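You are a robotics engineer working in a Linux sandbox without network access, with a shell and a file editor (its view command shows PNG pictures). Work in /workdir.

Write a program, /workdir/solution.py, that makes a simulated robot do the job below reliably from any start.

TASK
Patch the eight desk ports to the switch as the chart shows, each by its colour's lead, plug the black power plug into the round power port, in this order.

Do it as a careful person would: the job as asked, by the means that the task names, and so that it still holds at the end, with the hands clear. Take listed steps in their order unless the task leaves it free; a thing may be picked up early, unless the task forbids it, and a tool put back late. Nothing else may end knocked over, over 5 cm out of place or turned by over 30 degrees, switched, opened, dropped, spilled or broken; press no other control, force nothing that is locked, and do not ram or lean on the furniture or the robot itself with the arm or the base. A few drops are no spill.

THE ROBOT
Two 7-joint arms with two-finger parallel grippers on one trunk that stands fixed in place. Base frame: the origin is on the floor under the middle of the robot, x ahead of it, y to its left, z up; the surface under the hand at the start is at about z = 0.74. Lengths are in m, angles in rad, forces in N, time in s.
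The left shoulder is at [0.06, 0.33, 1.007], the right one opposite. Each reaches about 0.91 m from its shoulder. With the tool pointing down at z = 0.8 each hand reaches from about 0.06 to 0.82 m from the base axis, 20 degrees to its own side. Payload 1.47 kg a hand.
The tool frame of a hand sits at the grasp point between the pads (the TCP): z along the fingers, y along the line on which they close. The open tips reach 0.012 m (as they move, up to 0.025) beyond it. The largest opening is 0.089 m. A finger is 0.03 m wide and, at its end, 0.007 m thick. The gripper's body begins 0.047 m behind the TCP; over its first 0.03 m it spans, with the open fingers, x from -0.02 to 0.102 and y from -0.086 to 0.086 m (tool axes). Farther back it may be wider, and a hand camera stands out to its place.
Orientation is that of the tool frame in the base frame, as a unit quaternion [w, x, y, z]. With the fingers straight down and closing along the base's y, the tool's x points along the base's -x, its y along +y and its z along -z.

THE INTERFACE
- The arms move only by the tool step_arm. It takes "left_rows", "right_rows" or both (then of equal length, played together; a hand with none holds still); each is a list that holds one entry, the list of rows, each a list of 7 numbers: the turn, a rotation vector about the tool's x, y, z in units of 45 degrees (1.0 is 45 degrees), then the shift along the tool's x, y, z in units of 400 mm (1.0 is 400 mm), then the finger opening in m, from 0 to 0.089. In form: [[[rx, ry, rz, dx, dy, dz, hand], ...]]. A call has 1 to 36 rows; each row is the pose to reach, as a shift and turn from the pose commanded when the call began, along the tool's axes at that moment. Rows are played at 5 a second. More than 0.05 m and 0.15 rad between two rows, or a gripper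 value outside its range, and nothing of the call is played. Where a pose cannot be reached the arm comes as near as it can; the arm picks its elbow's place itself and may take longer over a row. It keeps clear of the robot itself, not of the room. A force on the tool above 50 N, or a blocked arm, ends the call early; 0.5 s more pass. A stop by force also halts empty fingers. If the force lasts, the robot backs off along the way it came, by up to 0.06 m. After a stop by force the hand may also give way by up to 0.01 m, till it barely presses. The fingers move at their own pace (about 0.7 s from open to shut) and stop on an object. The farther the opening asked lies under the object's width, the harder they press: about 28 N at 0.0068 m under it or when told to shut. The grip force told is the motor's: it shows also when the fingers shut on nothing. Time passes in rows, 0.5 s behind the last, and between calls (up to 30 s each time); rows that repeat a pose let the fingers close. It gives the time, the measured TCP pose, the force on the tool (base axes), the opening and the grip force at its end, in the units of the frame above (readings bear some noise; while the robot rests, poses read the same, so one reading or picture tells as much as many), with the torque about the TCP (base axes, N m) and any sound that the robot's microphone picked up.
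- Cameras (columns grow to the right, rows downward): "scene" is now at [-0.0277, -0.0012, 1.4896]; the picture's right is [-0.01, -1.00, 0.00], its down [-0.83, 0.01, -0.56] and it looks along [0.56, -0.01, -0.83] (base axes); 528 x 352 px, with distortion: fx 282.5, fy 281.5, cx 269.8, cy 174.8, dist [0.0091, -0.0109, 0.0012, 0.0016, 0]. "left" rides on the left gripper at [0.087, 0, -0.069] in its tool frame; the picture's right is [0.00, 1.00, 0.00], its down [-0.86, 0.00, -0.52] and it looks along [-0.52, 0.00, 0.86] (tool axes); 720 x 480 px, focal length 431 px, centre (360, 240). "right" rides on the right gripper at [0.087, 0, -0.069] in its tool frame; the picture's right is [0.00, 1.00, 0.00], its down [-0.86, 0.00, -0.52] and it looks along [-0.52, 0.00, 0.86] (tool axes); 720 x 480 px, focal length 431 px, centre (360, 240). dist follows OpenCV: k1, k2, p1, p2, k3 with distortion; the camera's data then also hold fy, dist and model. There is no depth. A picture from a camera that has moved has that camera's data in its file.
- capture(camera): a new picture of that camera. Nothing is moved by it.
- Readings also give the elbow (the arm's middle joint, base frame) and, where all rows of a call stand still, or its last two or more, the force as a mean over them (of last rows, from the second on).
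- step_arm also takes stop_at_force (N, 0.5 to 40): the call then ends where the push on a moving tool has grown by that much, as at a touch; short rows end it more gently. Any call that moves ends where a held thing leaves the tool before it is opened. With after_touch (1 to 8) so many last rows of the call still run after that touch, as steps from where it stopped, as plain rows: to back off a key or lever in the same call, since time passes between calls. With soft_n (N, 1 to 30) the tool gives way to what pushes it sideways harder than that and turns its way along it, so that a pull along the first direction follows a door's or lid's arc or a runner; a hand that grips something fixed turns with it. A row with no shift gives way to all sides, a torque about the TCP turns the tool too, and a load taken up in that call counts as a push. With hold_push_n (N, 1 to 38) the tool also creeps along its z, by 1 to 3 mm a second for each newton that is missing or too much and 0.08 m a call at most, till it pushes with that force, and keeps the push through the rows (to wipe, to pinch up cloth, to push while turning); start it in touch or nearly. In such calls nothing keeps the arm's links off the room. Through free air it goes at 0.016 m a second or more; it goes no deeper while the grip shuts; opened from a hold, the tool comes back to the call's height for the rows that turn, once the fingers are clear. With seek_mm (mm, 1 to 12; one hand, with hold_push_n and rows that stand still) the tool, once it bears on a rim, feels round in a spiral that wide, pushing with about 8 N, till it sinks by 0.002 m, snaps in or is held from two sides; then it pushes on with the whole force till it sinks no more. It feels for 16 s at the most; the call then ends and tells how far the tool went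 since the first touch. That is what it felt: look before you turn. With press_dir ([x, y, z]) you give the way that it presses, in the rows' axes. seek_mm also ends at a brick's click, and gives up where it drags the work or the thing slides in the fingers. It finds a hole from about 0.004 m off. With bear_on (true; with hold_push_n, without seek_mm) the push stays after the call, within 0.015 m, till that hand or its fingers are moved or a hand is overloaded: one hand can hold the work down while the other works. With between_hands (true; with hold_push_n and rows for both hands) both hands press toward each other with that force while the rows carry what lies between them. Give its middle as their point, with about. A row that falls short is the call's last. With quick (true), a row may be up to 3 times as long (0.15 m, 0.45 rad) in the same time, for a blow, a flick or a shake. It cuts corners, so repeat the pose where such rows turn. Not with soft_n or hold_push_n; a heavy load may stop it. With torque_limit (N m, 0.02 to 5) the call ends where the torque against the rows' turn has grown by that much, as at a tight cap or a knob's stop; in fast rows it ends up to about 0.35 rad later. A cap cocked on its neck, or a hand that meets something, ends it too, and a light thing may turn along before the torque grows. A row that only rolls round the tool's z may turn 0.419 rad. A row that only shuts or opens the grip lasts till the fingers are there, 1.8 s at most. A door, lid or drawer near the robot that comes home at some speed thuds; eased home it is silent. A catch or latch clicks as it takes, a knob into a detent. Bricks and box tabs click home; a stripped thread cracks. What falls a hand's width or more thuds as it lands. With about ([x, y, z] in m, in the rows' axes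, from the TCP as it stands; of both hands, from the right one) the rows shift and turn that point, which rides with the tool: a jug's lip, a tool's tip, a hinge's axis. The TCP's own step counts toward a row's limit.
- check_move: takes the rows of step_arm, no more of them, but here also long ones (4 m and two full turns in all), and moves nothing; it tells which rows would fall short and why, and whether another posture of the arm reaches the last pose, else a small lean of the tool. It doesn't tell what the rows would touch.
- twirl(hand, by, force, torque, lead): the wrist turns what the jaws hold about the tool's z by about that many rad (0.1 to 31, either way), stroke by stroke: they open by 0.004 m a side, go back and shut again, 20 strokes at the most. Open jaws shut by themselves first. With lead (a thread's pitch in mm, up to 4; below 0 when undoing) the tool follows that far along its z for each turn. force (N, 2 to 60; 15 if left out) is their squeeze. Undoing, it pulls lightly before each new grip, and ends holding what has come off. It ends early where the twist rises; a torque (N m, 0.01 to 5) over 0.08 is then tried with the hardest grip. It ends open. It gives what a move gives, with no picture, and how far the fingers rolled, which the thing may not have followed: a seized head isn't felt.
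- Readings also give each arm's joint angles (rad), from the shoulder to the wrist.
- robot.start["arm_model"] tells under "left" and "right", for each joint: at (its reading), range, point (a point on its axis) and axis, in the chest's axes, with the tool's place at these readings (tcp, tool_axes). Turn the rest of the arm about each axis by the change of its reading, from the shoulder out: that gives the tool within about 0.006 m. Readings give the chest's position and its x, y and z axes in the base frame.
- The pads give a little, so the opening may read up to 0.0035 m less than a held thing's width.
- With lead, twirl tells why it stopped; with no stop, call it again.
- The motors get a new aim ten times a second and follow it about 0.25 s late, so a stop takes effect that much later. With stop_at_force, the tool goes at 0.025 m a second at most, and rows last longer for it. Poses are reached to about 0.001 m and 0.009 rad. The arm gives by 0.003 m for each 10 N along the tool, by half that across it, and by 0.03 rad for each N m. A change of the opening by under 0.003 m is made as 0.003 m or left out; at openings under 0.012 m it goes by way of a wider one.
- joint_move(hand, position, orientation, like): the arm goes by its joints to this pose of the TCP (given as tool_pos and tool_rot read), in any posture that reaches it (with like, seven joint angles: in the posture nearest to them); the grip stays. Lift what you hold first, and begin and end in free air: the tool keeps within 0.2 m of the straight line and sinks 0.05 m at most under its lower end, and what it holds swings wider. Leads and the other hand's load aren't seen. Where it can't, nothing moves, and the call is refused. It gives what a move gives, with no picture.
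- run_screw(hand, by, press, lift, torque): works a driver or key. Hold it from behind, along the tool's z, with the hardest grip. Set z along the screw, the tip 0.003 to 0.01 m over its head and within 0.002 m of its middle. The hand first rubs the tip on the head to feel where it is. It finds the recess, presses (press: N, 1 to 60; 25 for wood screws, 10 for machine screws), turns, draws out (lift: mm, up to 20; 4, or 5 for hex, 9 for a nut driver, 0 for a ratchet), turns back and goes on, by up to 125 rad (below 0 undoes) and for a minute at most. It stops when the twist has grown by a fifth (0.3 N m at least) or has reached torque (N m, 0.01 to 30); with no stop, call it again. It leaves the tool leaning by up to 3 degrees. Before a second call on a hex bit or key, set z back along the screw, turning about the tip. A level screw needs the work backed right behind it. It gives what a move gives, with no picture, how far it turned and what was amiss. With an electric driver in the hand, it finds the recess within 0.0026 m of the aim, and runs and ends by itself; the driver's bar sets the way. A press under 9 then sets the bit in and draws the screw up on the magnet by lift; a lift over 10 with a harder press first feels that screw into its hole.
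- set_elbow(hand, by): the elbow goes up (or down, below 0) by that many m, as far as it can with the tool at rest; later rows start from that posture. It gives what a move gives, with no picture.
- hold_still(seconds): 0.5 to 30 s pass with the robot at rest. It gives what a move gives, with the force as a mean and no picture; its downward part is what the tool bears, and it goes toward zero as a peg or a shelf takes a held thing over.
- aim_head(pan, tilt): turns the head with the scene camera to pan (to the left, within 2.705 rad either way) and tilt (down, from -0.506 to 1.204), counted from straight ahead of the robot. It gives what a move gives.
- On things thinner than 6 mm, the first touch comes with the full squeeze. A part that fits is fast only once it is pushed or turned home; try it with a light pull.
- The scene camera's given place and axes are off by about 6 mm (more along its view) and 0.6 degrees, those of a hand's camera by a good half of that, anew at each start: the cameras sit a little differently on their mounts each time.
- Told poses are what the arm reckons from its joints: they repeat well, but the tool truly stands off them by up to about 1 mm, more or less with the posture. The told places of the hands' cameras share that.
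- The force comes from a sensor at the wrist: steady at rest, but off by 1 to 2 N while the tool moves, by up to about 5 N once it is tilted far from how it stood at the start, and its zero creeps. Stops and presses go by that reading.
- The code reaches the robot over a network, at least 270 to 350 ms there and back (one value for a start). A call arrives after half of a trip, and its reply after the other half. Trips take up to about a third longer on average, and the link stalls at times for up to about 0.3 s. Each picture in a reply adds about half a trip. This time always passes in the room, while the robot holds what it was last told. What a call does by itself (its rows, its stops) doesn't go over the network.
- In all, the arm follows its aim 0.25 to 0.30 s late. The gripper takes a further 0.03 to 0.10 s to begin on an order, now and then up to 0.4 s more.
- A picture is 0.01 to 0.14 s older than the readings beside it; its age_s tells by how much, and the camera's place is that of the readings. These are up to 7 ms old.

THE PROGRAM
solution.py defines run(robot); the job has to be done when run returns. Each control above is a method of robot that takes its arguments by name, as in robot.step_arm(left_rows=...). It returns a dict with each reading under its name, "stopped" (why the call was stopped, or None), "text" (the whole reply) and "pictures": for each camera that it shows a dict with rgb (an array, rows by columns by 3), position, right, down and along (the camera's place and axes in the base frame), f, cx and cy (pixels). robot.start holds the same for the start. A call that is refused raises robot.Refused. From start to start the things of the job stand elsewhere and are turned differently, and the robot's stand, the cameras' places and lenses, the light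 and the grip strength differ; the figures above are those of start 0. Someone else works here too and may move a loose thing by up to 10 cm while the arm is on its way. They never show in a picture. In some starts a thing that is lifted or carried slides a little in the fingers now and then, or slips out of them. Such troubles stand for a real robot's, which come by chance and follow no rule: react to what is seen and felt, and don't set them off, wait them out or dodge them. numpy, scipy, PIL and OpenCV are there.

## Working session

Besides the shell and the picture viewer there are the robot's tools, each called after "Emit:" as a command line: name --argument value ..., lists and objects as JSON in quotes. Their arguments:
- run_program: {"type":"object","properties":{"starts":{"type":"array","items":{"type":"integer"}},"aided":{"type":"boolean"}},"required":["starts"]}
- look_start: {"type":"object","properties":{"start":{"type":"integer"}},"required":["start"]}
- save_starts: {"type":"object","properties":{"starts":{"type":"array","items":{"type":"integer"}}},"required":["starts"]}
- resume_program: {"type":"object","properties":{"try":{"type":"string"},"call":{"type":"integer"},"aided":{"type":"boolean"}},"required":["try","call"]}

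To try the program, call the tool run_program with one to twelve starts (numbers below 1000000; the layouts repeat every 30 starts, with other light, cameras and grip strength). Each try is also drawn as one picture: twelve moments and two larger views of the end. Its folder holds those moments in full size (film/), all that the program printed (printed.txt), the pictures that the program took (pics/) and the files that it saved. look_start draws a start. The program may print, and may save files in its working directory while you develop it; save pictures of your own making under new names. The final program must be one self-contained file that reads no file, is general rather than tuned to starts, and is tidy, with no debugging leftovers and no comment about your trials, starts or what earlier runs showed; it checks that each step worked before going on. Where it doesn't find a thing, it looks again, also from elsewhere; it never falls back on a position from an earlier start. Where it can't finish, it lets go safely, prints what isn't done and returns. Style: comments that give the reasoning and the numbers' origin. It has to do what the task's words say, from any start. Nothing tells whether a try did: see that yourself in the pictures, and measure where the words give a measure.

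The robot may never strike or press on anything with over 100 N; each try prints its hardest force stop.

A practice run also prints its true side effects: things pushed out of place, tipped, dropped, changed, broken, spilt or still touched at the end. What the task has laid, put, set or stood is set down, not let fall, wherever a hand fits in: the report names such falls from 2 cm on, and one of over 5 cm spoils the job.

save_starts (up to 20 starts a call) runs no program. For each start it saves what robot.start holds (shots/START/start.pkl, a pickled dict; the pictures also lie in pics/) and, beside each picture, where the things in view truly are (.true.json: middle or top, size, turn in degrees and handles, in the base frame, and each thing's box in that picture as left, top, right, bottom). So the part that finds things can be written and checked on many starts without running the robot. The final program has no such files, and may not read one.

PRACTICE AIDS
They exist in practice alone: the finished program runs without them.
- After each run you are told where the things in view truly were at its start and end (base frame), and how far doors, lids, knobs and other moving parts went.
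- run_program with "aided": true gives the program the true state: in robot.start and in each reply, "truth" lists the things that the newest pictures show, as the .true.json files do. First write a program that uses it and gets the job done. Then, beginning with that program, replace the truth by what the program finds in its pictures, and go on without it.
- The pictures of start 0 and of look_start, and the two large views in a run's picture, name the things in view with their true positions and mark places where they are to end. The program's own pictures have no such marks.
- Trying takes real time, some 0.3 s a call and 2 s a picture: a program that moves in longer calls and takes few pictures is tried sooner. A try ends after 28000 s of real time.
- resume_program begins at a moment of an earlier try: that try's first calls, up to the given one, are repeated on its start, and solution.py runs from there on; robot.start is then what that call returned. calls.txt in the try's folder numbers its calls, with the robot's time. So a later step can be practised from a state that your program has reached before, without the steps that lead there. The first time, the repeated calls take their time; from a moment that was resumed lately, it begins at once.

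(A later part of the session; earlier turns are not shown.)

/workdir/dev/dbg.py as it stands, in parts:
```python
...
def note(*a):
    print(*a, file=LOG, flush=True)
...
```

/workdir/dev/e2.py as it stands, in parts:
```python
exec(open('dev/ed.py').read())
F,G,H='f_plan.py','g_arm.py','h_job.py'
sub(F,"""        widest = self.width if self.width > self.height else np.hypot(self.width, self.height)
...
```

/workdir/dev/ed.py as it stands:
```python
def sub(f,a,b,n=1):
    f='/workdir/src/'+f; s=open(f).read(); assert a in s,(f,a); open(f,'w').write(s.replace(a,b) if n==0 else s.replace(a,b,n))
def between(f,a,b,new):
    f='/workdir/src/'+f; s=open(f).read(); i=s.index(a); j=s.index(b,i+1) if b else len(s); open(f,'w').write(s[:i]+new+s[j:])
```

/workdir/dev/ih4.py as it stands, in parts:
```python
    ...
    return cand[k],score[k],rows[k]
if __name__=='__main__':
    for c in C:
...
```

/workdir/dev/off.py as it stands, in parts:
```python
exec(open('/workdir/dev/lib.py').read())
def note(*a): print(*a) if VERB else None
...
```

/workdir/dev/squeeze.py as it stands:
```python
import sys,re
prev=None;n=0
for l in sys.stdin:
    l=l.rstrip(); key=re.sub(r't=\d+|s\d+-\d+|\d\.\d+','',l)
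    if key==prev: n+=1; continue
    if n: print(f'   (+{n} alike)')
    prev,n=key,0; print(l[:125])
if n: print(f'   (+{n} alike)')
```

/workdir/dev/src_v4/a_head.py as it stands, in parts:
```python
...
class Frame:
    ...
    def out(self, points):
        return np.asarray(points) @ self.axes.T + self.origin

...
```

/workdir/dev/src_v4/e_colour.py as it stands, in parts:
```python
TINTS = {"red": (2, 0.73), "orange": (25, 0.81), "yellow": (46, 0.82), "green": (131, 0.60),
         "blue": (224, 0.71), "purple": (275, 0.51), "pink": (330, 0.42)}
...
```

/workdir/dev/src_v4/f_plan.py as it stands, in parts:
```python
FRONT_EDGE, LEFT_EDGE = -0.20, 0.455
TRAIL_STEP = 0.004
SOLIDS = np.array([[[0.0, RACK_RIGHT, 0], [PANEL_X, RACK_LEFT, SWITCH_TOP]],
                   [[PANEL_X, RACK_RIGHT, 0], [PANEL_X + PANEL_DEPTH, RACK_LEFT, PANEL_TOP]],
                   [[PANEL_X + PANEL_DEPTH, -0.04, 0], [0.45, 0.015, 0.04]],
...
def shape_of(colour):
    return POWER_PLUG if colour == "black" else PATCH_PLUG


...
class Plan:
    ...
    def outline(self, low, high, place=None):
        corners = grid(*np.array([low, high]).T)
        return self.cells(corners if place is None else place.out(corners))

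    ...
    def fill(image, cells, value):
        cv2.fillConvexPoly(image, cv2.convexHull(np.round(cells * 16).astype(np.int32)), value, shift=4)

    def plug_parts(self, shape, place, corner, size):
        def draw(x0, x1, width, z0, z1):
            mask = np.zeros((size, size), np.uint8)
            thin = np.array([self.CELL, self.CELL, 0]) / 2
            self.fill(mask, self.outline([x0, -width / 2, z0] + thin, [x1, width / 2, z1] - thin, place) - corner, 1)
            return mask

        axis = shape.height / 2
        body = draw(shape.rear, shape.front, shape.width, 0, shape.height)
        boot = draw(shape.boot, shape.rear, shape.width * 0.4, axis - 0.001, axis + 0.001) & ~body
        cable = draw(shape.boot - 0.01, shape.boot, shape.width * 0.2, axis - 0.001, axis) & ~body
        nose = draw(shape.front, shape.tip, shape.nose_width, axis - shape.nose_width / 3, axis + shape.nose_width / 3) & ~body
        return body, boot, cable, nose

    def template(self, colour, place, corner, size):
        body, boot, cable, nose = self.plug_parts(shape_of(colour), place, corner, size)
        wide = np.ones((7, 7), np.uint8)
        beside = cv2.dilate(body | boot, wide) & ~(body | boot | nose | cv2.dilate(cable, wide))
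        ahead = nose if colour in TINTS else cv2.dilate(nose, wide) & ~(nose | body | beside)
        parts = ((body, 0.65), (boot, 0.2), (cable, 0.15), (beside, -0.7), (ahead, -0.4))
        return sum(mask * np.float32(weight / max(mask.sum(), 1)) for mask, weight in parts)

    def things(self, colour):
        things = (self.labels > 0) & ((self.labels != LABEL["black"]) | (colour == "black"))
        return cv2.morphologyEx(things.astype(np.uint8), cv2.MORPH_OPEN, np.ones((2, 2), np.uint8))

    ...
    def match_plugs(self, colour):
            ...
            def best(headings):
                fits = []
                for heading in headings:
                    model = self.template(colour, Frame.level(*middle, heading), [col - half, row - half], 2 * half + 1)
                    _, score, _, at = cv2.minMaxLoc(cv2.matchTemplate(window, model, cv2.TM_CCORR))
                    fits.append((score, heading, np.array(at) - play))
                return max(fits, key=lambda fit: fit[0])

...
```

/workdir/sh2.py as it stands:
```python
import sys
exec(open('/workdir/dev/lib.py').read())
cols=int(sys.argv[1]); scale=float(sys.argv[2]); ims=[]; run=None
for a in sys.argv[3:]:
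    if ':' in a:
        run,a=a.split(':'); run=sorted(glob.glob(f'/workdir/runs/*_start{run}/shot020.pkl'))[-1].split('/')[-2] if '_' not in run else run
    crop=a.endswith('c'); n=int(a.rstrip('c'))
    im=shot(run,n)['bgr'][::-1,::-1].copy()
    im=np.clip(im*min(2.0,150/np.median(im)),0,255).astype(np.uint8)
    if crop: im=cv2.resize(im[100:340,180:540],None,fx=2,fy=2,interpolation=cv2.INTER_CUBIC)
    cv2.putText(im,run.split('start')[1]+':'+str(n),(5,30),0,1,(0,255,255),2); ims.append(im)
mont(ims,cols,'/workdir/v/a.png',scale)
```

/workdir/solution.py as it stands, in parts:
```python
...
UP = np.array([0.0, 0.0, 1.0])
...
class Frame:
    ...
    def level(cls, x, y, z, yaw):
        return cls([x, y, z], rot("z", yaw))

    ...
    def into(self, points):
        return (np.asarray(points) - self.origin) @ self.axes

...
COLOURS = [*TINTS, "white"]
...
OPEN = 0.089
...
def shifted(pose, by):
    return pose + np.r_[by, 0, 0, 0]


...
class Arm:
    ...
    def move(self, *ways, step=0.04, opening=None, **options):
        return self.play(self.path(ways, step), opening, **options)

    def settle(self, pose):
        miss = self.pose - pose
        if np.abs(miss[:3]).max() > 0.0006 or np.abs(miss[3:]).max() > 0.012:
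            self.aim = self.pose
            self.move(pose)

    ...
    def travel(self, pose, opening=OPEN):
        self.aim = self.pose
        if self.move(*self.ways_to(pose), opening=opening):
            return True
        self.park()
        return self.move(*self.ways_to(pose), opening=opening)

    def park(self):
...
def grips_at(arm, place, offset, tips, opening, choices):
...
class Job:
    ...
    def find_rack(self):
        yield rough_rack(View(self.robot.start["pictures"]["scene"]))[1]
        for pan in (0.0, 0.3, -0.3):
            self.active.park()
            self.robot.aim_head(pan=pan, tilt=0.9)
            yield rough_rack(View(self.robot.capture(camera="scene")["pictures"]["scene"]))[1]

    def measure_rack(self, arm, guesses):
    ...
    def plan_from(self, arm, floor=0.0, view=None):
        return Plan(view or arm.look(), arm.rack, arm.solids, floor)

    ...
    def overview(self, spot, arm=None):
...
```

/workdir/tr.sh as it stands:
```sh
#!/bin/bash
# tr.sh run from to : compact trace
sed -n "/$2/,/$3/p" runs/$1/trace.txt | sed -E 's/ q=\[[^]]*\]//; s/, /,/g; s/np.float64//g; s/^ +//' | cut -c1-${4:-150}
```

View /workdir/v/a.png

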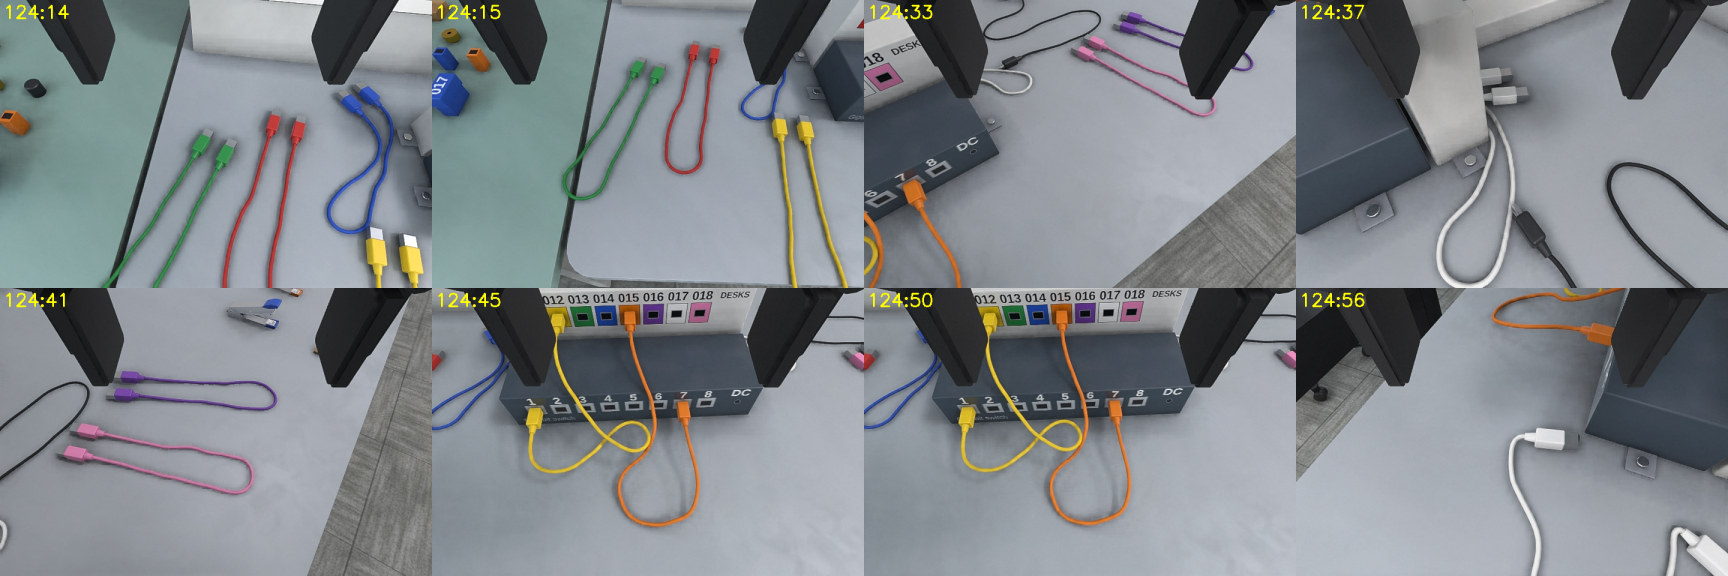

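```bash
cd /workdir; cat > dev/slide_test.py <<'E'

def _run(robot):
    job = Job(robot)
    left, right = job.arms
    left.park(); right.park()
    job.measure_rack(right, job.find_rack())
    left.rack = right.rack
    arm = right
    plan, _ = job.overview(np.array([-0.05, -0.3]), right)
    done = 0
    for colour in COLOURS:
        plugs = plan.plugs(colour)
        if len(plugs) < 2 or done > 2: continue
        a, b = plugs
        side = np.sign(a.place.into(b.place.origin)[1])
        gap = abs(a.place.into(b.place.origin)[1]) - 0.014
        place = a.place
        force = (3, 5, 8)[done]
        for by, ahead in ((side * (gap + 0.002), 0), (-side * 0.03, 0.0), (side * 0.03, 0), (-side * 0.03, 0.02)):
            got = list(grips_at(arm, place, [-0.002, -side * 0.004, 0], 0.015, 0.0, 1))
            if not got: break
            pose = min(got, key=lambda g: g[1])[0]
            arm.travel(shifted(pose, 0.1 * UP))
            seen = job.plan_from(arm)
            note(colour, force, "want", place.origin.round(4), round(place.yaw, 2), [(p.place.origin.round(4), round(p.place.yaw, 2), round(p.score, 2)) for p in seen.plugs(colour)])
            arm.move(shifted(pose, 0.1 * UP), opening=0.0)
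            arm.move(pose, step=0.02)
            arm.settle(pose)
            arm.move(pose, pose, hold_push_n=force)
            note(arm.reading["text"][:300])
            arm.aim = arm.pose
            arm.move(shifted(arm.aim, arm.rack.axes @ place.axes @ [ahead, by, 0]), step=0.004, hold_push_n=force)
            note(arm.reading["text"][:300])
            arm.aim = arm.pose
            arm.move(shifted(arm.aim, 0.1 * UP), step=0.02)
            place = place * Frame.level(ahead, by, 0, 0)
        arm.move(arm.aim, opening=OPEN)
        seen = job.plan_from(arm)
        note(colour, force, "want", place.origin.round(4), round(place.yaw, 2), [(p.place.origin.round(4), round(p.place.yaw, 2), round(p.score, 2)) for p in seen.plugs(colour)])
        done += 1
E
cat src/*.py dev/dbg.py dev/slide_test.py > solution.py
```

```text
(no output)
```

Emit:
run_program --starts '[0]'

```text
start 0: the program ran to its end; ended at 198 s after 111 calls; force stops 1, the hardest at 64 N; side effects: none; picture: runs/023_start0/film.png
truly, at the start (base frame, m): red patch lead middle [0.423, 0.407, 0.743]; red plug middle [0.546, 0.416, 0.746], turned -93.0 degrees; red plug middle [0.545, 0.383, 0.746], turned -94.0 degrees; yellow patch lead middle [0.391, 0.204, 0.742]; yellow plug middle [0.508, 0.243, 0.746], turned -79.0 degrees; yellow plug middle [0.514, 0.211, 0.746], turned -79.0 degrees; green patch lead middle [0.524, 0.417, 0.743]; green plug middle [0.644, 0.438, 0.746], turned -89.0 degrees; green plug middle [0.648, 0.405, 0.746], turned -88.0 degrees; blue patch lead middle [0.356, 0.356, 0.74]; blue plug middle [0.479, 0.356, 0.746], turned -97.0 degrees; blue plug middle [0.475, 0.324, 0.746], turned -97.0 degrees; orange patch lead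 middle [0.51, -0.211, 0.743]; orange plug middle [0.632, -0.229, 0.746], turned -106.0 degrees; orange plug middle [0.623, -0.261, 0.746], turned -106.0 degrees; purple patch lead middle [0.536, -0.459, 0.743]
truly, at the end (base frame, m): red patch lead middle [0.423, 0.407, 0.743]; red plug middle [0.546, 0.416, 0.746], turned -93.0 degrees; red plug middle [0.545, 0.383, 0.746], turned -94.0 degrees; yellow patch lead middle [0.391, 0.204, 0.742]; yellow plug middle [0.508, 0.243, 0.746], turned -79.0 degrees; yellow plug middle [0.514, 0.211, 0.746], turned -79.0 degrees; green patch lead middle [0.524, 0.417, 0.743]; green plug middle [0.644, 0.438, 0.746], turned -89.0 degrees; green plug middle [0.648, 0.405, 0.746], turned -88.0 degrees; blue patch lead middle [0.356, 0.356, 0.74]; blue plug middle [0.479, 0.356, 0.746], turned -97.0 degrees; blue plug middle [0.475, 0.324, 0.746], turned -97.0 degrees; orange patch lead middle [0.516, -0.211, 0.743]; orange plug middle [0.644, -0.228, 0.746], turned -102.0 degrees; orange plug middle [0.623, -0.261, 0.746], turned -106.0 degrees; purple patch lead middle [0.536, -0.459, 0.743]
```

```bash
cd /workdir; sed -n '/shot 4/,$p' runs/023_start0/trace.txt | sed -E 's/ q=\[[^]]*\]//; s/, /,/g; s/np.float64//g; s/array//g; s/^ +//' | grep -v "^clock\|^left_\|^right_\|^$" | cut -c1-210 | head -120; ls runs/023_start0/
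```

```text
shot 4
r t=33.6 p=[0.0813,-0.2897,0.1381,-0.2629,-0.0032,-0.0065] miss=1.4/0.006 F=[-0.1,0.4,0.6] w=0.0887  
shot 5
orange 3 want [ 0.082 -0.294  0.   ] -0.27 [(([ 0.073,-0.327, 0.   ]),(-0.27),0.88),(([ 0.082,-0.295, 0.   ]),(-0.27),0.88)]
r t=36.0 p=[0.0808,-0.2899,0.1383,-0.2629,-0.0032,-0.0065] miss=1.2/0.006 F=[-0.1,0.4,0.2] w=0.0  
r t=37.8 p=[0.0807,-0.2898,0.0387,-0.2629,-0.0032,-0.0065] miss=0.9/0.006 F=[-0.1,0.5,0.5] w=0.0  
r t=39.0 p=[0.0812,-0.2902,0.0386,-0.2747,0.0014,0.0042] miss=1.0/0.008 F=[-0.3,0.3,0.4] w=0.0  
r t=40.3 p=[0.0814,-0.2899,0.0367,-0.2728,0.0014,0.0042] miss=2.8/0.006 F=[-0.1,0.3,0.2] w=0.0  
r t=42.4 p=[0.0759,-0.3089,0.0366,-0.2728,0.0034,0.0045] miss=1.4/0.002 F=[0.6,1.6,3.5] w=0.0  
r t=44.3 p=[0.0755,-0.3103,0.1352,-0.2728,0.0014,0.0042] miss=2.0/0.002 F=[-0.3,0.0,0.0] w=0.0  
r t=46.3 p=[0.0755,-0.3096,0.1387,-0.2648,-0.0062,0.0012] miss=0.9/0.006 F=[-0.2,0.2,0.1] w=0.0887  
shot 6
orange 3 want [ 0.0763 -0.3145  0.    ] -0.27 [(([ 0.078,-0.311, 0.   ]),(-0.33),0.74),(([ 0.073,-0.327, 0.   ]),(-0.27),0.74)]
r t=48.7 p=[0.0756,-0.3096,0.1392,-0.2648,-0.0062,0.0012] miss=0.5/0.006 F=[-0.2,0.1,0.3] w=0.0  
r t=50.6 p=[0.0756,-0.3097,0.0391,-0.2629,-0.0062,0.0012] miss=0.5/0.006 F=[-0.5,0.0,-0.1] w=0.0  
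r t=52.0 p=[0.0756,-0.3099,0.0368,-0.2648,-0.0062,0.0012] miss=2.7/0.006 F=[-0.1,0.4,0.2] w=0.0  
r t=54.4 p=[0.0836,-0.2813,0.0367,-0.2668,-0.0017,-0.0022] miss=0.3/0.004 F=[-1.2,-1.3,3.0] w=0.0  
r t=56.3 p=[0.0828,-0.2812,0.1357,-0.2648,-0.002,-0.0003] miss=1.3/0.002 F=[-0.2,0.3,0.1] w=0.0  
r t=58.2 p=[0.0833,-0.2812,0.1395,-0.2648,-0.002,-0.0003] miss=0.2/0.002 F=[-0.3,0.3,0.5] w=0.0887  
shot 7
orange 3 want [ 0.0844 -0.2856  0.    ] -0.27 [(([ 0.073,-0.327, 0.   ]),(-0.29),0.89),(([ 0.086,-0.286, 0.   ]),(-0.27),0.88)]
r t=60.7 p=[0.0833,-0.2812,0.1396,-0.2668,-0.002,-0.0003] miss=0.2/0.002 F=[-0.1,0.3,0.2] w=0.0  
r t=62.6 p=[0.0842,-0.2802,0.0396,-0.2648,-0.002,-0.0003] miss=1.2/0.002 F=[-0.1,0.5,0.4] w=0.0  
r t=63.7 p=[0.0835,-0.2825,0.039,-0.2668,-0.002,-0.0003] miss=1.4/0.002 F=[-0.2,0.4,0.1] w=0.0  
r t=65.1 p=[0.0837,-0.2822,0.037,-0.2668,-0.002,-0.0003] miss=2.7/0.002 F=[-0.2,0.5,-0.1] w=0.0  
r t=67.6 p=[0.075,-0.3099,0.0365,-0.2648,-0.0003,0.002] miss=1.4/0.002 F=[-1.3,2.1,4.2] w=0.0  
r t=69.4 p=[0.0744,-0.3113,0.1348,-0.2668,-0.002,-0.0003] miss=2.3/0.002 F=[-0.3,0.3,0.0] w=0.0  
r t=71.3 p=[0.076,-0.3091,0.1395,-0.2648,-0.0003,0.002] miss=1.1/0.002 F=[-0.3,0.6,0.2] w=0.0887  
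shot 8
orange 3 want [ 0.0763 -0.3145  0.    ] -0.27 [(([ 0.073,-0.327, 0.   ]),(-0.29),0.85),(([ 0.08 ,-0.309, 0.   ]),(-0.33),0.85)]
r t=73.7 p=[0.076,-0.3091,0.1398,-0.2648,-0.0003,0.002] miss=1.1/0.002 F=[-0.3,0.5,0.3] w=0.0  
r t=75.6 p=[0.0761,-0.3091,0.0395,-0.2648,-0.0022,0.0017] miss=1.1/0.002 F=[-0.3,0.5,0.3] w=0.0  
r t=76.7 p=[0.0756,-0.3106,0.04,-0.2648,0.0062,-0.0012] miss=0.8/0.006 F=[-0.1,0.4,0.3] w=0.0  
r t=78.0 p=[0.0755,-0.3103,0.0372,-0.2648,0.0042,-0.0015] miss=2.3/0.004 F=[-0.2,0.3,0.4] w=0.0  
r t=81.0 p=[0.1029,-0.286,0.0366,-0.2648,0.0042,-0.0015] miss=1.0/0.000 F=[-1.7,0.7,3.2] w=0.0  
r t=82.8 p=[0.1024,-0.2867,0.1357,-0.2648,0.0062,-0.0012] miss=1.2/0.002 F=[0.0,0.3,0.2] w=0.0  
r t=84.5 p=[0.1025,-0.2866,0.1356,-0.2648,0.0042,-0.0015] miss=1.2/0.000 F=[-0.1,0.6,0.1] w=0.0887  
shot 9
orange 3 want [ 0.1036 -0.291   0.    ] -0.27 [(([ 0.073,-0.327, 0.   ]),(-0.27),0.88),(([ 0.095,-0.295, 0.   ]),(-0.26),0.87)]
r t=90.9 p=[-0.0443,-0.361,0.1394,-2.755,0.0012,0.0059] miss=1.0/0.006 F=[-0.2,0.6,0.2] w=0.0887  
shot 10
pink 5 want [-0.041 -0.365  0.   ] 0.38 [(([-0.03 ,-0.395, 0.   ]),(0.4),0.86),(([-0.044,-0.365, 0.   ]),(0.4),0.86)]
r t=93.6 p=[-0.0444,-0.3611,0.1396,-2.7613,0.0011,0.0059] miss=0.9/0.006 F=[0.0,0.6,0.2] w=0.0  
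r t=95.5 p=[-0.0437,-0.3622,0.0394,-2.7613,0.0011,0.0059] miss=0.7/0.006 F=[0.2,0.6,0.4] w=0.0  
r t=96.5 p=[-0.0445,-0.3613,0.0399,-2.7511,-0.0027,-0.0035] miss=0.8/0.004 F=[-0.2,0.6,0.3] w=0.0  
r t=97.8 p=[-0.0442,-0.3616,0.0362,-2.7531,-0.0027,-0.0035] miss=3.3/0.004 F=[-0.9,0.8,2.7] w=0.0  
r t=99.6 p=[-0.0407,-0.3698,0.0363,-2.7531,-0.0008,-0.0039] miss=11.9/0.002 F=[-0.9,0.3,1.8] w=0.0  stopped in row 5 (right hand): the force on the tool passed its limit at 64 N (the readings are from after the
r t=101.5 p=[-0.0403,-0.3701,0.1361,-2.7531,-0.0027,-0.0035] miss=0.6/0.002 F=[-0.2,0.6,0.0] w=0.0  
r t=103.4 p=[-0.0365,-0.3811,0.14,-2.7492,-0.0024,-0.0016] miss=0.6/0.006 F=[-0.1,0.3,0.2] w=0.0887  
shot 11
pink 5 want [-0.0333 -0.3842  0.    ] 0.38 [(([-0.036,-0.378, 0.   ]),(0.34),0.83),(([-0.032,-0.396, 0.   ]),(0.38),0.82)]
r t=105.9 p=[-0.0367,-0.3811,0.1401,-2.7511,-0.0024,-0.0016] miss=0.7/0.004 F=[0.0,0.4,0.3] w=0.0  
r t=107.8 p=[-0.0369,-0.3813,0.0395,-2.7511,-0.0024,-0.0016] miss=0.3/0.004 F=[-0.1,1.0,0.1] w=0.0  
r t=109.0 p=[-0.0366,-0.3812,0.0365,-2.7492,-0.0024,-0.0016] miss=3.0/0.006 F=[-1.6,1.4,5.1] w=0.0  
r t=111.5 p=[-0.0475,-0.3529,0.0365,-2.7492,-0.0043,-0.0012] miss=0.5/0.002 F=[0.3,0.1,5.6] w=0.0  
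r t=113.4 p=[-0.048,-0.3532,0.1346,-2.7511,-0.0024,-0.0016] miss=2.0/0.002 F=[-0.2,0.6,0.2] w=0.0  
r t=115.2 p=[-0.047,-0.3525,0.1389,-2.7511,-0.0024,-0.0016] miss=1.3/0.004 F=[-0.1,0.7,0.4] w=0.0887  
shot 12
pink 5 want [-0.0445 -0.3563  0.    ] 0.38 [(([-0.046,-0.352, 0.   ]),(0.45),0.87),(([-0.03 ,-0.395, 0.   ]),(0.4),0.87)]
r t=117.7 p=[-0.0474,-0.3526,0.1392,-2.7511,0.0012,-0.0043] miss=0.9/0.004 F=[-0.1,0.5,0.2] w=0.0  
r t=119.6 p=[-0.0474,-0.353,0.0385,-2.7492,0.0012,-0.0043] miss=1.1/0.006 F=[-0.1,0.6,0.4] w=0.0  
r t=120.7 p=[-0.0475,-0.3531,0.0399,-2.7594,0.0047,0.0032] miss=0.6/0.005 F=[-0.1,0.7,0.2] w=0.0  
r t=122.0 p=[-0.0474,-0.3536,0.0364,-2.7594,0.0047,0.0032] miss=3.1/0.005 F=[-0.7,0.2,1.3] w=0.0  
r t=124.5 p=[-0.0362,-0.38,0.0365,-2.7574,0.0023,0.0016] miss=1.5/0.002 F=[-1.0,2.7,5.3] w=0.0  
r t=126.4 p=[-0.0369,-0.3814,0.1344,-2.7594,0.0008,0.0039] miss=2.6/0.002 F=[-0.4,0.7,0.2] w=0.0  
r t=128.3 p=[-0.0363,-0.3806,0.1399,-2.7594,0.0008,0.0039] miss=0.9/0.004 F=[0.4,0.7,0.1] w=0.0887  
shot 13
pink 5 want [-0.0333 -0.3842  0.    ] 0.38 [(([-0.035,-0.373, 0.   ]),(0.4),0.87),(([-0.03 ,-0.395, 0.   ]),(0.42),0.86)]
r t=130.7 p=[-0.0366,-0.3811,0.1398,-2.7594,0.0008,0.0039] miss=0.4/0.004 F=[0.1,0.6,0.4] w=0.0  
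r t=132.6 p=[-0.0368,-0.3808,0.0393,-2.7594,0.0008,0.0039] miss=0.5/0.004 F=[0.1,0.5,0.0] w=0.0  
r t=133.9 p=[-0.0366,-0.3812,0.0365,-2.7593,-0.0012,0.0043] miss=3.0/0.004 F=[-1.5,0.6,3.6] w=0.0  
r t=136.8 p=[-0.0297,-0.3454,0.026,-2.7594,0.0008,0.0039] miss=10.5/0.002 F=[-0.2,0.6,0.2] w=0.0  
r t=138.7 p=[-0.0295,-0.3459,0.1257,-2.7593,-0.0012,0.0043] miss=0.6/0.002 F=[0.0,0.6,0.0] w=0.0  
r t=140.4 p=[-0.0293,-0.3458,0.1258,-2.7593,-0.0012,0.0043] miss=0.6/0.002 F=[0.0,0.8,0.3] w=0.0887  
shot 14
pink 5 want [-0.0259 -0.3489  0.    ] 0.38 [(([-0.024,-0.375, 0.   ]),(0.34),0.75),(([-0.031,-0.396, 0.   ]),(0.42),0.73)]
r t=146.8 p=[0.0062,-0.2014,0.1398,-0.2145,-0.006,-0.0006] miss=0.9/0.006 F=[-0.2,1.0,0.6] w=0.0887  
shot 15
white 8 want [ 0.008 -0.206  0.   ] -0.22 [(([ 0.008,-0.207, 0.   ]),(-0.22),0.87),(([ 0.   ,-0.239, 0.   ]),(-0.22),0.84)]
r t=149.3 p=[0.006,-0.2017,0.1397,-0.2145,-0.006,-0.0006] miss=1.0/0.006 F=[0.0,0.6,0.3] w=0.0  
r t=151.2 p=[0.0058,-0.2011,0.039,-0.2145,-0.006,-0.0006] miss=1.4/0.006 F=[-0.1,0.8,0.5] w=0.0  
r t=152.3 p=[0.0074,-0.2016,0.0401,-0.2145,0.0018,0.0022] miss=0.8/0.002 F=[-0.1,0.6,0.2] w=0.0  
r t=153.6 p=[0.0076,-0.2014,0.0364,-0.2145,0.0018,0.0022] miss=3.1/0.002 F=[-2.4,-0.5,6.1] w=0.0  
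r t=155.7 p=[0.0031,-0.2226,0.029,-0.2145,0.0018,0.0022] miss=7.4/0.000 F=[-0.2,0.7,1.2] w=0.0  
r t=157.6 p=[0.0026,-0.2221,0.1294,-0.2145,0.0038,0.0024] miss=0.8/0.002 F=[-0.3,0.5,0.4] w=0.0  
r t=159.6 p=[0.002,-0.2226,0.1386,-0.2145,-0.0042,0.0016] miss=0.9/0.004 F=[0.0,0.5,0.5] w=0.0887  
shot 16
white 8 want [ 0.0033 -0.2267  0.    ] -0.22 [(([ 0.001,-0.238, 0.   ]),(-0.39),0.85),(([-0.006,-0.259, 0.   ]),(-0.39),0.79)]
r t=162.4 p=[0.002,-0.2228,0.139,-0.2165,-0.0042,0.0016] miss=0.7/0.004 F=[0.0,0.6,0.6] w=0.0  
r t=164.2 p=[0.0022,-0.2226,0.0385,-0.2165,-0.0042,0.0016] miss=1.0/0.004 F=[0.1,0.7,0.4] w=0.0  
r t=165.3 p=[0.0021,-0.2227,0.0399,-0.2165,-0.0042,0.0016] miss=0.6/0.004 F=[-0.1,0.6,0.3] w=0.0  
r t=166.6 p=[0.0023,-0.2225,0.0342,-0.2165,-0.0042,0.0016] miss=5.3/0.004 F=[0.2,0.7,0.9] w=0.0  
r t=169.1 p=[0.0095,-0.1998,0.0248,-0.2204,0.0029,0.0104] miss=11.5/0.009 F=[-5.4,-10.9,10.2] w=0.0  
r t=170.9 p=[0.0087,-0.1921,0.1218,-0.2165,0.004,0.0004] miss=8.3/0.010 F=[-0.1,0.6,0.3] w=0.0  
r t=173.0 p=[0.009,-0.193,0.1389,-0.2165,-0.006,-0.0006] miss=0.6/0.006 F=[0.0,0.6,0.3] w=0.0887  
shot 17
white 8 want [ 0.0099 -0.1974  0.    ] -0.22 [(([ 0.001,-0.239, 0.   ]),(-0.41),0.8),(([-0.006,-0.261, 0.   ]),(-0.45),0.73)]
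r t=175.4 p=[0.009,-0.193,0.1392,-0.2145,-0.004,-0.0004] miss=0.3/0.004 F=[0.1,0.8,0.6] w=0.0  
r t=177.3 p=[0.0094,-0.193,0.0394,-0.2165,-0.002,-0.0002] miss=0.6/0.002 F=[0.6,0.7,0.6] w=0.0  
r t=178.6 p=[0.0089,-0.193,0.033,-0.2165,-0.0,0.0] miss=6.5/0.000 F=[0.0,0.9,0.4] w=0.0  
r t=181.1 p=[0.0038,-0.2189,0.0245,-0.2165,0.0013,0.0062] miss=9.3/0.006 F=[0.3,5.0,7.3] w=0.0  
r t=183.0 p=[0.0022,-0.2215,0.12,-0.2165,0.0002,-0.002] miss=5.5/0.008 F=[0.3,0.5,0.7] w=0.0  
r t=184.9 p=[0.0027,-0.2222,0.139,-0.2184,-0.002,-0.0002] miss=0.7/0.002 F=[0.0,0.7,0.8] w=0.0887  
shot 18
white 8 want [ 0.0033 -0.2267  0.    ] -0.22 [(([-0.003,-0.245, 0.   ]),(-0.39),0.67)]
r t=187.4 p=[0.0026,-0.2225,0.1393,-0.2184,-0.002,-0.0002] miss=0.4/0.002 F=[0.1,0.8,0.5] w=0.0  
r t=189.3 p=[0.0025,-0.2223,0.0396,-0.2184,-0.002,-0.0002] miss=0.3/0.002 F=[0.0,0.7,0.7] w=0.0  
r t=190.6 p=[0.0024,-0.2223,0.0328,-0.2184,-0.002,-0.0002] miss=6.7/0.002 F=[0.1,0.7,0.6] w=0.0  
r t=193.4 p=[0.0276,-0.1999,0.0247,-0.2165,0.0009,0.0102] miss=8.5/0.010 F=[-6.6,-5.6,10.2] w=0.0  
r t=195.3 p=[0.0286,-0.1972,0.1215,-0.2204,-0.002,-0.0002] miss=4.3/0.010 F=[0.0,1.3,0.4] w=0.0  
r t=197.0 p=[0.0286,-0.1969,0.1214,-0.2184,-0.002,-0.0002] miss=4.6/0.010 F=[-0.1,0.8,0.3] w=0.0887  
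shot 19
white 8 want [ 0.0295 -0.2018  0.    ] -0.22 []
calls.txt
film
film.png
pics
printed.txt
shot000.pkl
shot001.pkl
shot002.pkl
shot003.pkl
shot004.pkl
shot005.pkl
shot006.pkl
shot007.pkl
shot008.pkl
shot009.pkl
shot010.pkl
shot011.pkl
shot012.pkl
shot013.pkl
shot014.pkl
shot015.pkl
shot016.pkl
shot017.pkl
shot018.pkl
shot019.pkl
solution.py
trace.txt
```

```bash
cd /workdir; ./sum.sh 022_start139 022_start129 | sed -E 's/( (stop|short))+/ ~/g' | python3 dev/squeeze.py | cut -c1-130; python3 sh2.py 4 0.65 139:43 95 96 107 129:47 50 105 110 115 120 130 145
```

```text
##### 022_start139
white 0 t=85 | r 2.58 cable s17-18
  ok: wh0 wh1 or0 or1 bl0 bl1
yellow 0 t=444 NO GRIP s43-43
   (+7 alike)
  ok: pi0 pi1 re0 re1
green 0 t=725 | l 0.60 direct0 ~ p-5.3 SNAP s74-78
  ok: gr1
purple 0 t=850 | r 0.51 direct0 p-7.6 p-6.2 SNAP s84-87
  ok: pu1
check 0 t=974 s93-94
yellow 0 t=993 NO GRIP s95-95
   (+4 alike)
yellow 0 t=1008 | l 5.38 cable ~ NOT TAKEN s100-101
yellow 0 t=1032 NO GRIP s102-103
   (+1 alike)
check 0 t=1043 s105-106
yellow 0 t=1062 NO GRIP s107-107
yellow 0 t=1065 | l 4.74 cable s108-109
yellow 0 t=1095 | l 3.19 cable ~ NOT TAKEN s110-111
yellow 0 t=1118 | l 6.45 cable NOT TAKEN s112-113
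yellow 0 t=1133 | l 1.81 direct0 NOT TAKEN s114-115
yellow 0 t=1147 | r 6.08 cable ~ s116-117
yellow 0 t=1191 | l 3.52 cable s118-119
   (+1 alike)
check 0 t=1269 s125-126
yellow 0 t=1288 | l 4.35 cable ~ s127-128
   (+1 alike)
yellow 0 t=1373 | l 3.44 outer s132-133
  ok: ye0 ye1
check 0 t=1521 s142-143
black 0 t=1540 | r 1.49 s144-145
  ok: bl0
end 0 t=1645 s149-150
##### 022_start129
yellow 0 t=88 | l 1.52 outer s17-18
  ok: ye0 ye1 wh0 wh1 or0 or1 re0
red 1 t=503 | l 0.33 direct1 NOT TAKEN s47-48
red 1 t=519 | l 4.34 cable ~ NOT TAKEN s49-50
red 1 t=547 | l 2.33 direct1 NOT TAKEN s51-52
red 1 t=565 | l 5.46 cable ~ NOT TAKEN s53-55
   (+4 alike)
  ok: pi0 pi1 bl0
blue 1 t=865 | l 0.39 direct0 ~ NOT TAKEN s77-78
  ok: bl1
green 0 t=952 | l 0.33 direct0 p-10.7 p-3.4 SNAP s83-86
  ok: gr1
purple 0 t=1076 | r 1.52 s92-94
  ok: pu0 pu1
check 0 t=1240 s103-104
red 1 t=1259 | l 4.03 cable s105-109
   (+1 alike)
red 1 t=1354 | l 4.31 cable ~ s115-119
red 1 t=1410 | l 4.20 cable ~ NOT TAKEN s120-124
red 1 t=1448 | l 4.38 cable ~ s125-129
   (+3 alike)
check 0 t=1662 s146-147
red 1 t=1682 | l 4.40 cable ~ s148-153
   (+1 alike)
red 1 t=1788 | l 0.36 direct1 ODD0.012 ~ sq125 sq12 sh0 tip s160-161
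red 1 t=1862 | l 0.34 direct1 p-18.8 p-19.1 p-17.2 p-18.7 p-19. !ALLOW [0.576 0.457 0.766 3.69  0.145 0. p-11.4 p-11.2 p-12.2
red 1 t=1988 | l 0.43 direct1 ODD0.012 sq12 sh0 ~ tip s170-172
red 1 t=2061 | l 0.41 direct1 ODD0.012 sq12 sq12 sh1 ~ tip s173-175
red 1 t=2157 | l 0.35 direct1 ODD0.0179 sh0 tip s176-178
red 1 t=2227 | l 0.35 direct1 ODD0.0179 sq12 sq135 SLIP[-5.25 0. -0.25] 0.61 0.12 !ALLOW [ 0.607  0.591  0.77   2.657 -0.2 p-
check 0 t=2316 s185-186
black 0 t=2336 | r 2.47 s187-188
  ok: bl0
end 0 t=2445 s192-193
```

View /workdir/v/a.png

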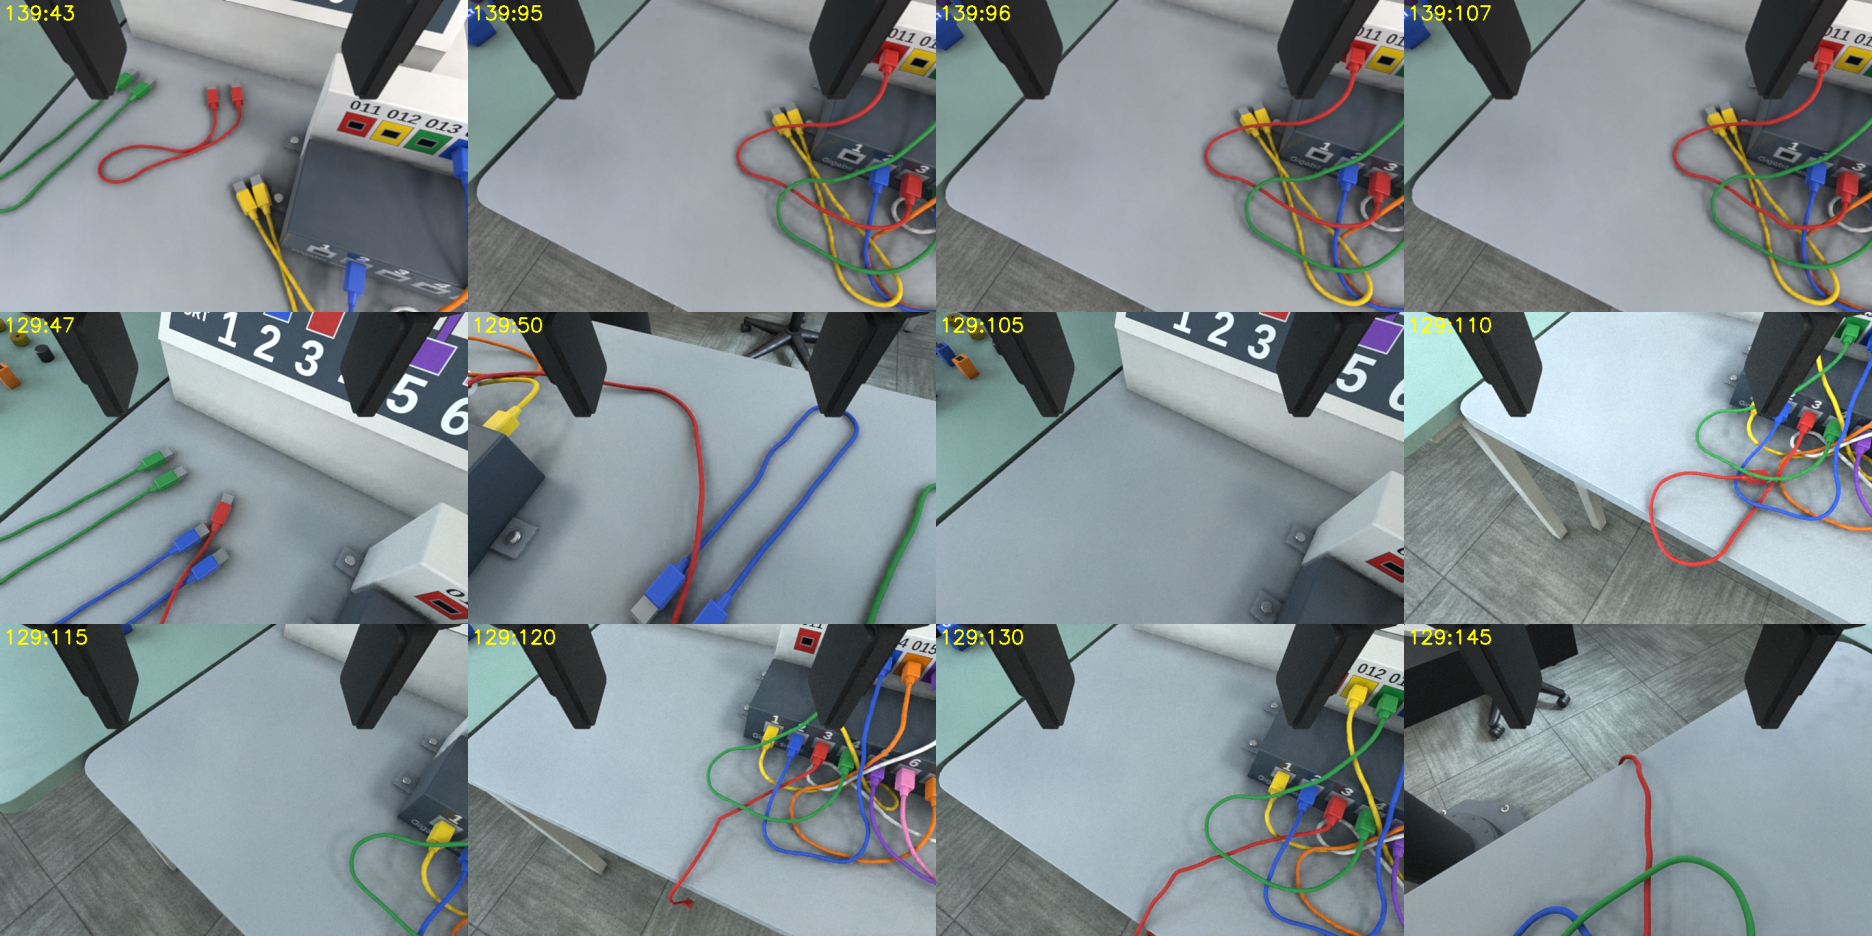

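```bash
cd /workdir; ./tr.sh 022_start129 "shot 47" "shot 56" 135 | head -90; python3 sh2.py 3 0.7 129:48 52 55
```

```text
shot 47
plug [0.097 0.286 0.   ] 0.23 0.87 (0.0025,0.0025)
grip left [0.685 0.501 0.765 3.37  0.    0.   ] cost 0.33 direct1  
spot [0.04  0.345 0.   ] -0.17
l t=513.9 p=[0.0861,0.2861,0.1279,3.3702,-0.0027,-0.0057] miss=1.0/0.006 F=[0.7,0.5,-0.3] w=0.0889  
shot 48
plug [0.095 0.284 0.   ] 0.21 0.84 None
not taken
l t=516.4 p=[0.0859,0.2862,0.1276,3.368,-0.0027,-0.0057] miss=0.7/0.006 F=[0.9,0.2,-0.6] w=0.0229  
l t=518.7 p=[0.0853,0.286,0.1624,3.368,-0.0027,-0.0057] miss=0.7/0.006 F=[0.7,0.2,-0.7] w=0.0229  
== red 1 518.7
l t=524.4 p=[0.0565,0.2566,0.22,0.6157,-0.0006,-0.0019] miss=0.7/0.003 F=[0.7,0.3,-0.6] w=0.0884  
shot 49
plug [0.097 0.286 0.   ] 0.23 0.88 None
grip left [0.576 0.481 0.763 3.503 0.    0.   ] cost 4.34  cable 
spot [0.04  0.345 0.   ] -0.17
l t=531.6 p=[-0.0239,0.2665,0.1254,3.4995,0.0039,-0.0007] miss=0.7/0.004 F=[0.7,0.4,-0.5] w=0.0884  
shot 50
l t=533.9 p=[-0.0229,0.2635,0.125,3.4002,0.002,-0.0003] miss=0.3/0.003 F=[0.6,0.5,-0.5] w=0.0164  
l t=538.1 p=[-0.0231,0.2635,0.041,3.4002,0.0022,0.0017] miss=0.3/0.003 F=[0.9,0.3,-0.8] w=0.0164  
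l t=540.2 p=[-0.0225,0.2634,0.03,3.4002,-0.0,0.0] miss=5.2/0.003 F=[1.3,0.4,0.9] w=0.0164  stopped in row 5 (left hand): the force on t
not taken
l t=541.3 p=[-0.0228,0.2634,0.03,3.3982,-0.0,0.0] miss=0.3/0.002 F=[1.8,0.4,1.2] w=0.0164  
l t=547.4 p=[-0.0229,0.2634,0.1615,3.4002,0.002,-0.0003] miss=0.6/0.002 F=[0.6,0.5,-0.8] w=0.0164  
== red 1 547.4
l t=553.3 p=[0.0562,0.2577,0.2195,0.6138,0.0006,0.0019] miss=0.7/0.002 F=[0.4,0.4,-0.5] w=0.0889  
shot 51
plug [0.097 0.287 0.   ] 0.28 0.88 (0.0025,0.0025)
grip left [0.685 0.501 0.765 3.42  0.    0.   ] cost 2.33 direct1  
spot [0.04  0.345 0.   ] -0.12
l t=560.3 p=[0.0857,0.2859,0.1276,3.4186,0.0006,0.004] miss=0.7/0.004 F=[0.4,0.4,-0.6] w=0.0889  
shot 52
plug [0.096 0.286 0.   ] 0.28 0.86 None
not taken
l t=562.8 p=[0.0861,0.2858,0.1272,3.4186,0.0006,0.004] miss=0.7/0.004 F=[0.4,0.4,-0.9] w=0.0229  
l t=565.1 p=[0.0859,0.2859,0.1625,3.4186,-0.0014,0.0042] miss=0.8/0.004 F=[0.4,0.6,-1.0] w=0.0229  
== red 1 565.1
l t=570.7 p=[0.0561,0.2581,0.2199,0.6157,-0.0038,0.0012] miss=0.2/0.004 F=[0.3,0.2,-0.9] w=0.0889  
shot 53
plug [0.097 0.287 0.   ] 0.26 0.87 None
l t=573.9 p=[-0.0695,0.2495,0.2192,0.6618,0.0038,-0.0013] miss=0.9/0.004 F=[0.4,0.3,-0.9] w=0.0889  
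shot 54
grip left [0.58  0.479 0.763 0.317 0.    0.   ] cost 5.46  cable 
spot [-0.005  0.21  -0.   ] 0.26
l t=577.0 p=[-0.0197,0.2638,0.1247,0.3234,-0.0039,0.0006] miss=0.4/0.007 F=[0.6,0.1,-1.1] w=0.0884  
shot 55
l t=578.7 p=[-0.0181,0.2617,0.1254,0.3175,-0.002,0.0003] miss=0.8/0.002 F=[0.3,0.1,-1.2] w=0.0164  
l t=582.9 p=[-0.0191,0.262,0.0409,0.3175,-0.004,0.0006] miss=0.4/0.004 F=[0.3,0.0,-0.8] w=0.0164  
l t=585.0 p=[-0.0178,0.2622,0.0302,0.3175,-0.0017,0.0023] miss=5.4/0.002 F=[-0.1,-0.1,0.8] w=0.0164  stopped in row 5 (left hand): the 
not taken
l t=586.1 p=[-0.0183,0.2621,0.0301,0.3175,-0.0,0.0] miss=0.5/0.002 F=[1.5,0.2,1.1] w=0.0164  
l t=592.2 p=[-0.0187,0.2618,0.1609,0.3175,-0.002,0.0003] miss=1.4/0.002 F=[0.4,0.1,-0.8] w=0.0164  
== red 1 592.2
l t=594.1 p=[0.056,0.2578,0.2199,0.6157,-0.0,0.0] miss=0.4/0.002 F=[0.3,-0.1,-0.6] w=0.0889  
shot 56
```

View /workdir/v/a.png

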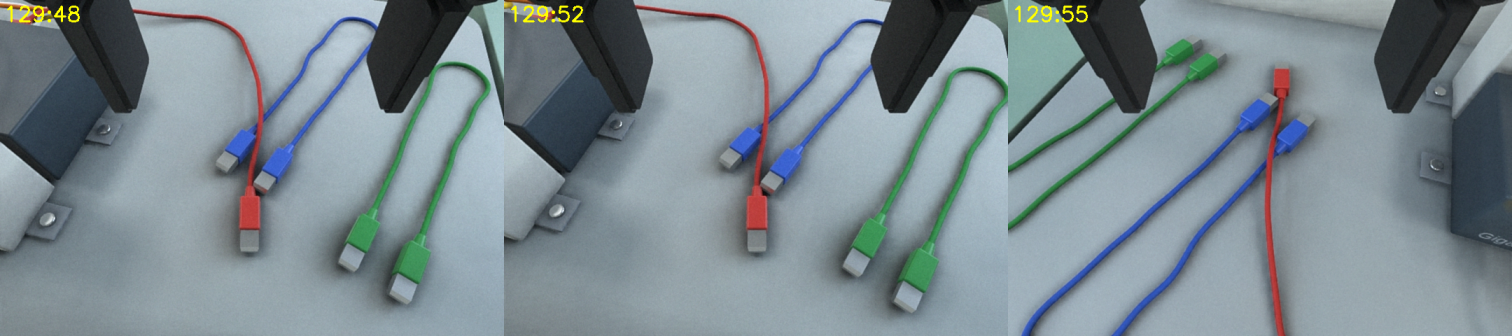

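```bash
cd /workdir; cat > /tmp/e1.py <<'E'
exec(open('dev/ed.py').read())
# one-sided templates
between('f_plan.py','    def plug_parts(','    def things(','''    def templates(self, colour, place, corner, size):
        def draw(x0, x1, y0, y1, z0, z1):
            mask = np.zeros((size, size), np.uint8)
            thin = np.array([self.CELL, self.CELL, 0]) / 2
            self.fill(mask, self.outline([x0, y0, z0] + thin, [x1, y1, z1] - thin, place) - corner, 1)
            return mask

        def mean(mask):
            return mask / np.float32(max(mask.sum(), 1))

        shape, wide = shape_of(colour), np.ones((7, 7), np.uint8)
        half, axis, nose_half = shape.width / 2, shape.height / 2, shape.nose_width / 2
        body = draw(shape.rear, shape.front, -half, half, 0, shape.height)
        boot = draw(shape.boot, shape.rear, -0.4 * half, 0.4 * half, axis - 0.001, axis + 0.001) & ~body
        cable = draw(shape.boot - 0.01, shape.boot, -0.2 * half, 0.2 * half, axis - 0.001, axis) & ~body
        nose = draw(shape.front, shape.tip, -nose_half, nose_half, axis - nose_half / 1.5, axis + nose_half / 1.5) & ~body
        beside = cv2.dilate(body | boot, wide) & ~(body | boot | nose | cv2.dilate(cable, wide))
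        ahead = nose if colour in TINTS else cv2.dilate(nose, wide) & ~(nose | body | beside)
        left = draw(-0.04, 0.04, 0, 0.03, axis, axis)
        plug = 0.65 * mean(body) + 0.2 * mean(boot) + 0.15 * mean(cable) - 0.4 * mean(ahead)
        return plug, 0.7 * mean(beside & left), 0.7 * mean(beside & ~left)

''')
sub('f_plan.py','''                    model = self.template(colour, Frame.level(*middle, heading), [col - half, row - half], 2 * half + 1)
                    _, score, _, at = cv2.minMaxLoc(cv2.matchTemplate(window, model, cv2.TM_CCORR))
''','''                    models = self.templates(colour, Frame.level(*middle, heading), [col - half, row - half], 2 * half + 1)
                    plug, left, right = (cv2.matchTemplate(window, model, cv2.TM_CCORR) for model in models)
                    _, score, _, at = cv2.minMaxLoc(plug - np.minimum((left + right) / 2, np.minimum(left, right) + HANDICAP))
''')
sub('f_plan.py','TRAIL_STEP = 0.004\n','TRAIL_STEP = 0.004\nHANDICAP = 0.1\n')
E
cp -r src /tmp/src_v4; python3 /tmp/e1.py; cat dev/ed.py
cat > dev/m1.py <<'E'
# compare plug matching of the current source with v4 on saved shots
import sys,glob,pickle,numpy as np
from multiprocessing import Pool
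def load(d):
    g={}; exec(open('/workdir/dev/lib.py').read().replace('/workdir/src/',d),g); return g
A=load('/workdir/dev/src_v4/'); B=load('/workdir/src/')
def one(f):
    run,n=f.split('/')[-2],int(f[-7:-4]); out=[]
    for g in (A,B):
        d=g['shot'](run,n)
        if d['frame'] is None or d['opening']<0.03: return None
        plan=g['Plan'](d['view'],d['frame'],g['SOLIDS'])
        out.append({c:[(*p.place.origin[:2],p.place.yaw,p.score) for p in plan.plugs(c)] for c in g['LABEL']})
    return run,n,out
if __name__=='__main__':
    fs=sorted(glob.glob('/workdir/runs/02[12]_*/shot*.pkl'))[::int(sys.argv[1])]
    with Pool() as p: res=[r for r in p.map(one,fs,8) if r]
    pickle.dump(res,open('/tmp/m1.pkl','wb')); print(len(res))
E
nproc; time OMP_NUM_THREADS=1 python3 dev/m1.py 2
```

```text
def sub(f,a,b,n=1):
    f='/workdir/src/'+f; s=open(f).read(); assert a in s,(f,a); open(f,'w').write(s.replace(a,b) if n==0 else s.replace(a,b,n))
def between(f,a,b,new):
    f='/workdir/src/'+f; s=open(f).read(); i=s.index(a); j=s.index(b,i+1) if b else len(s); open(f,'w').write(s[:i]+new+s[j:])
2
Still running in the background as job /tmp/bash_jobs.1000/836acadfe6a1 (pid 8259).
```

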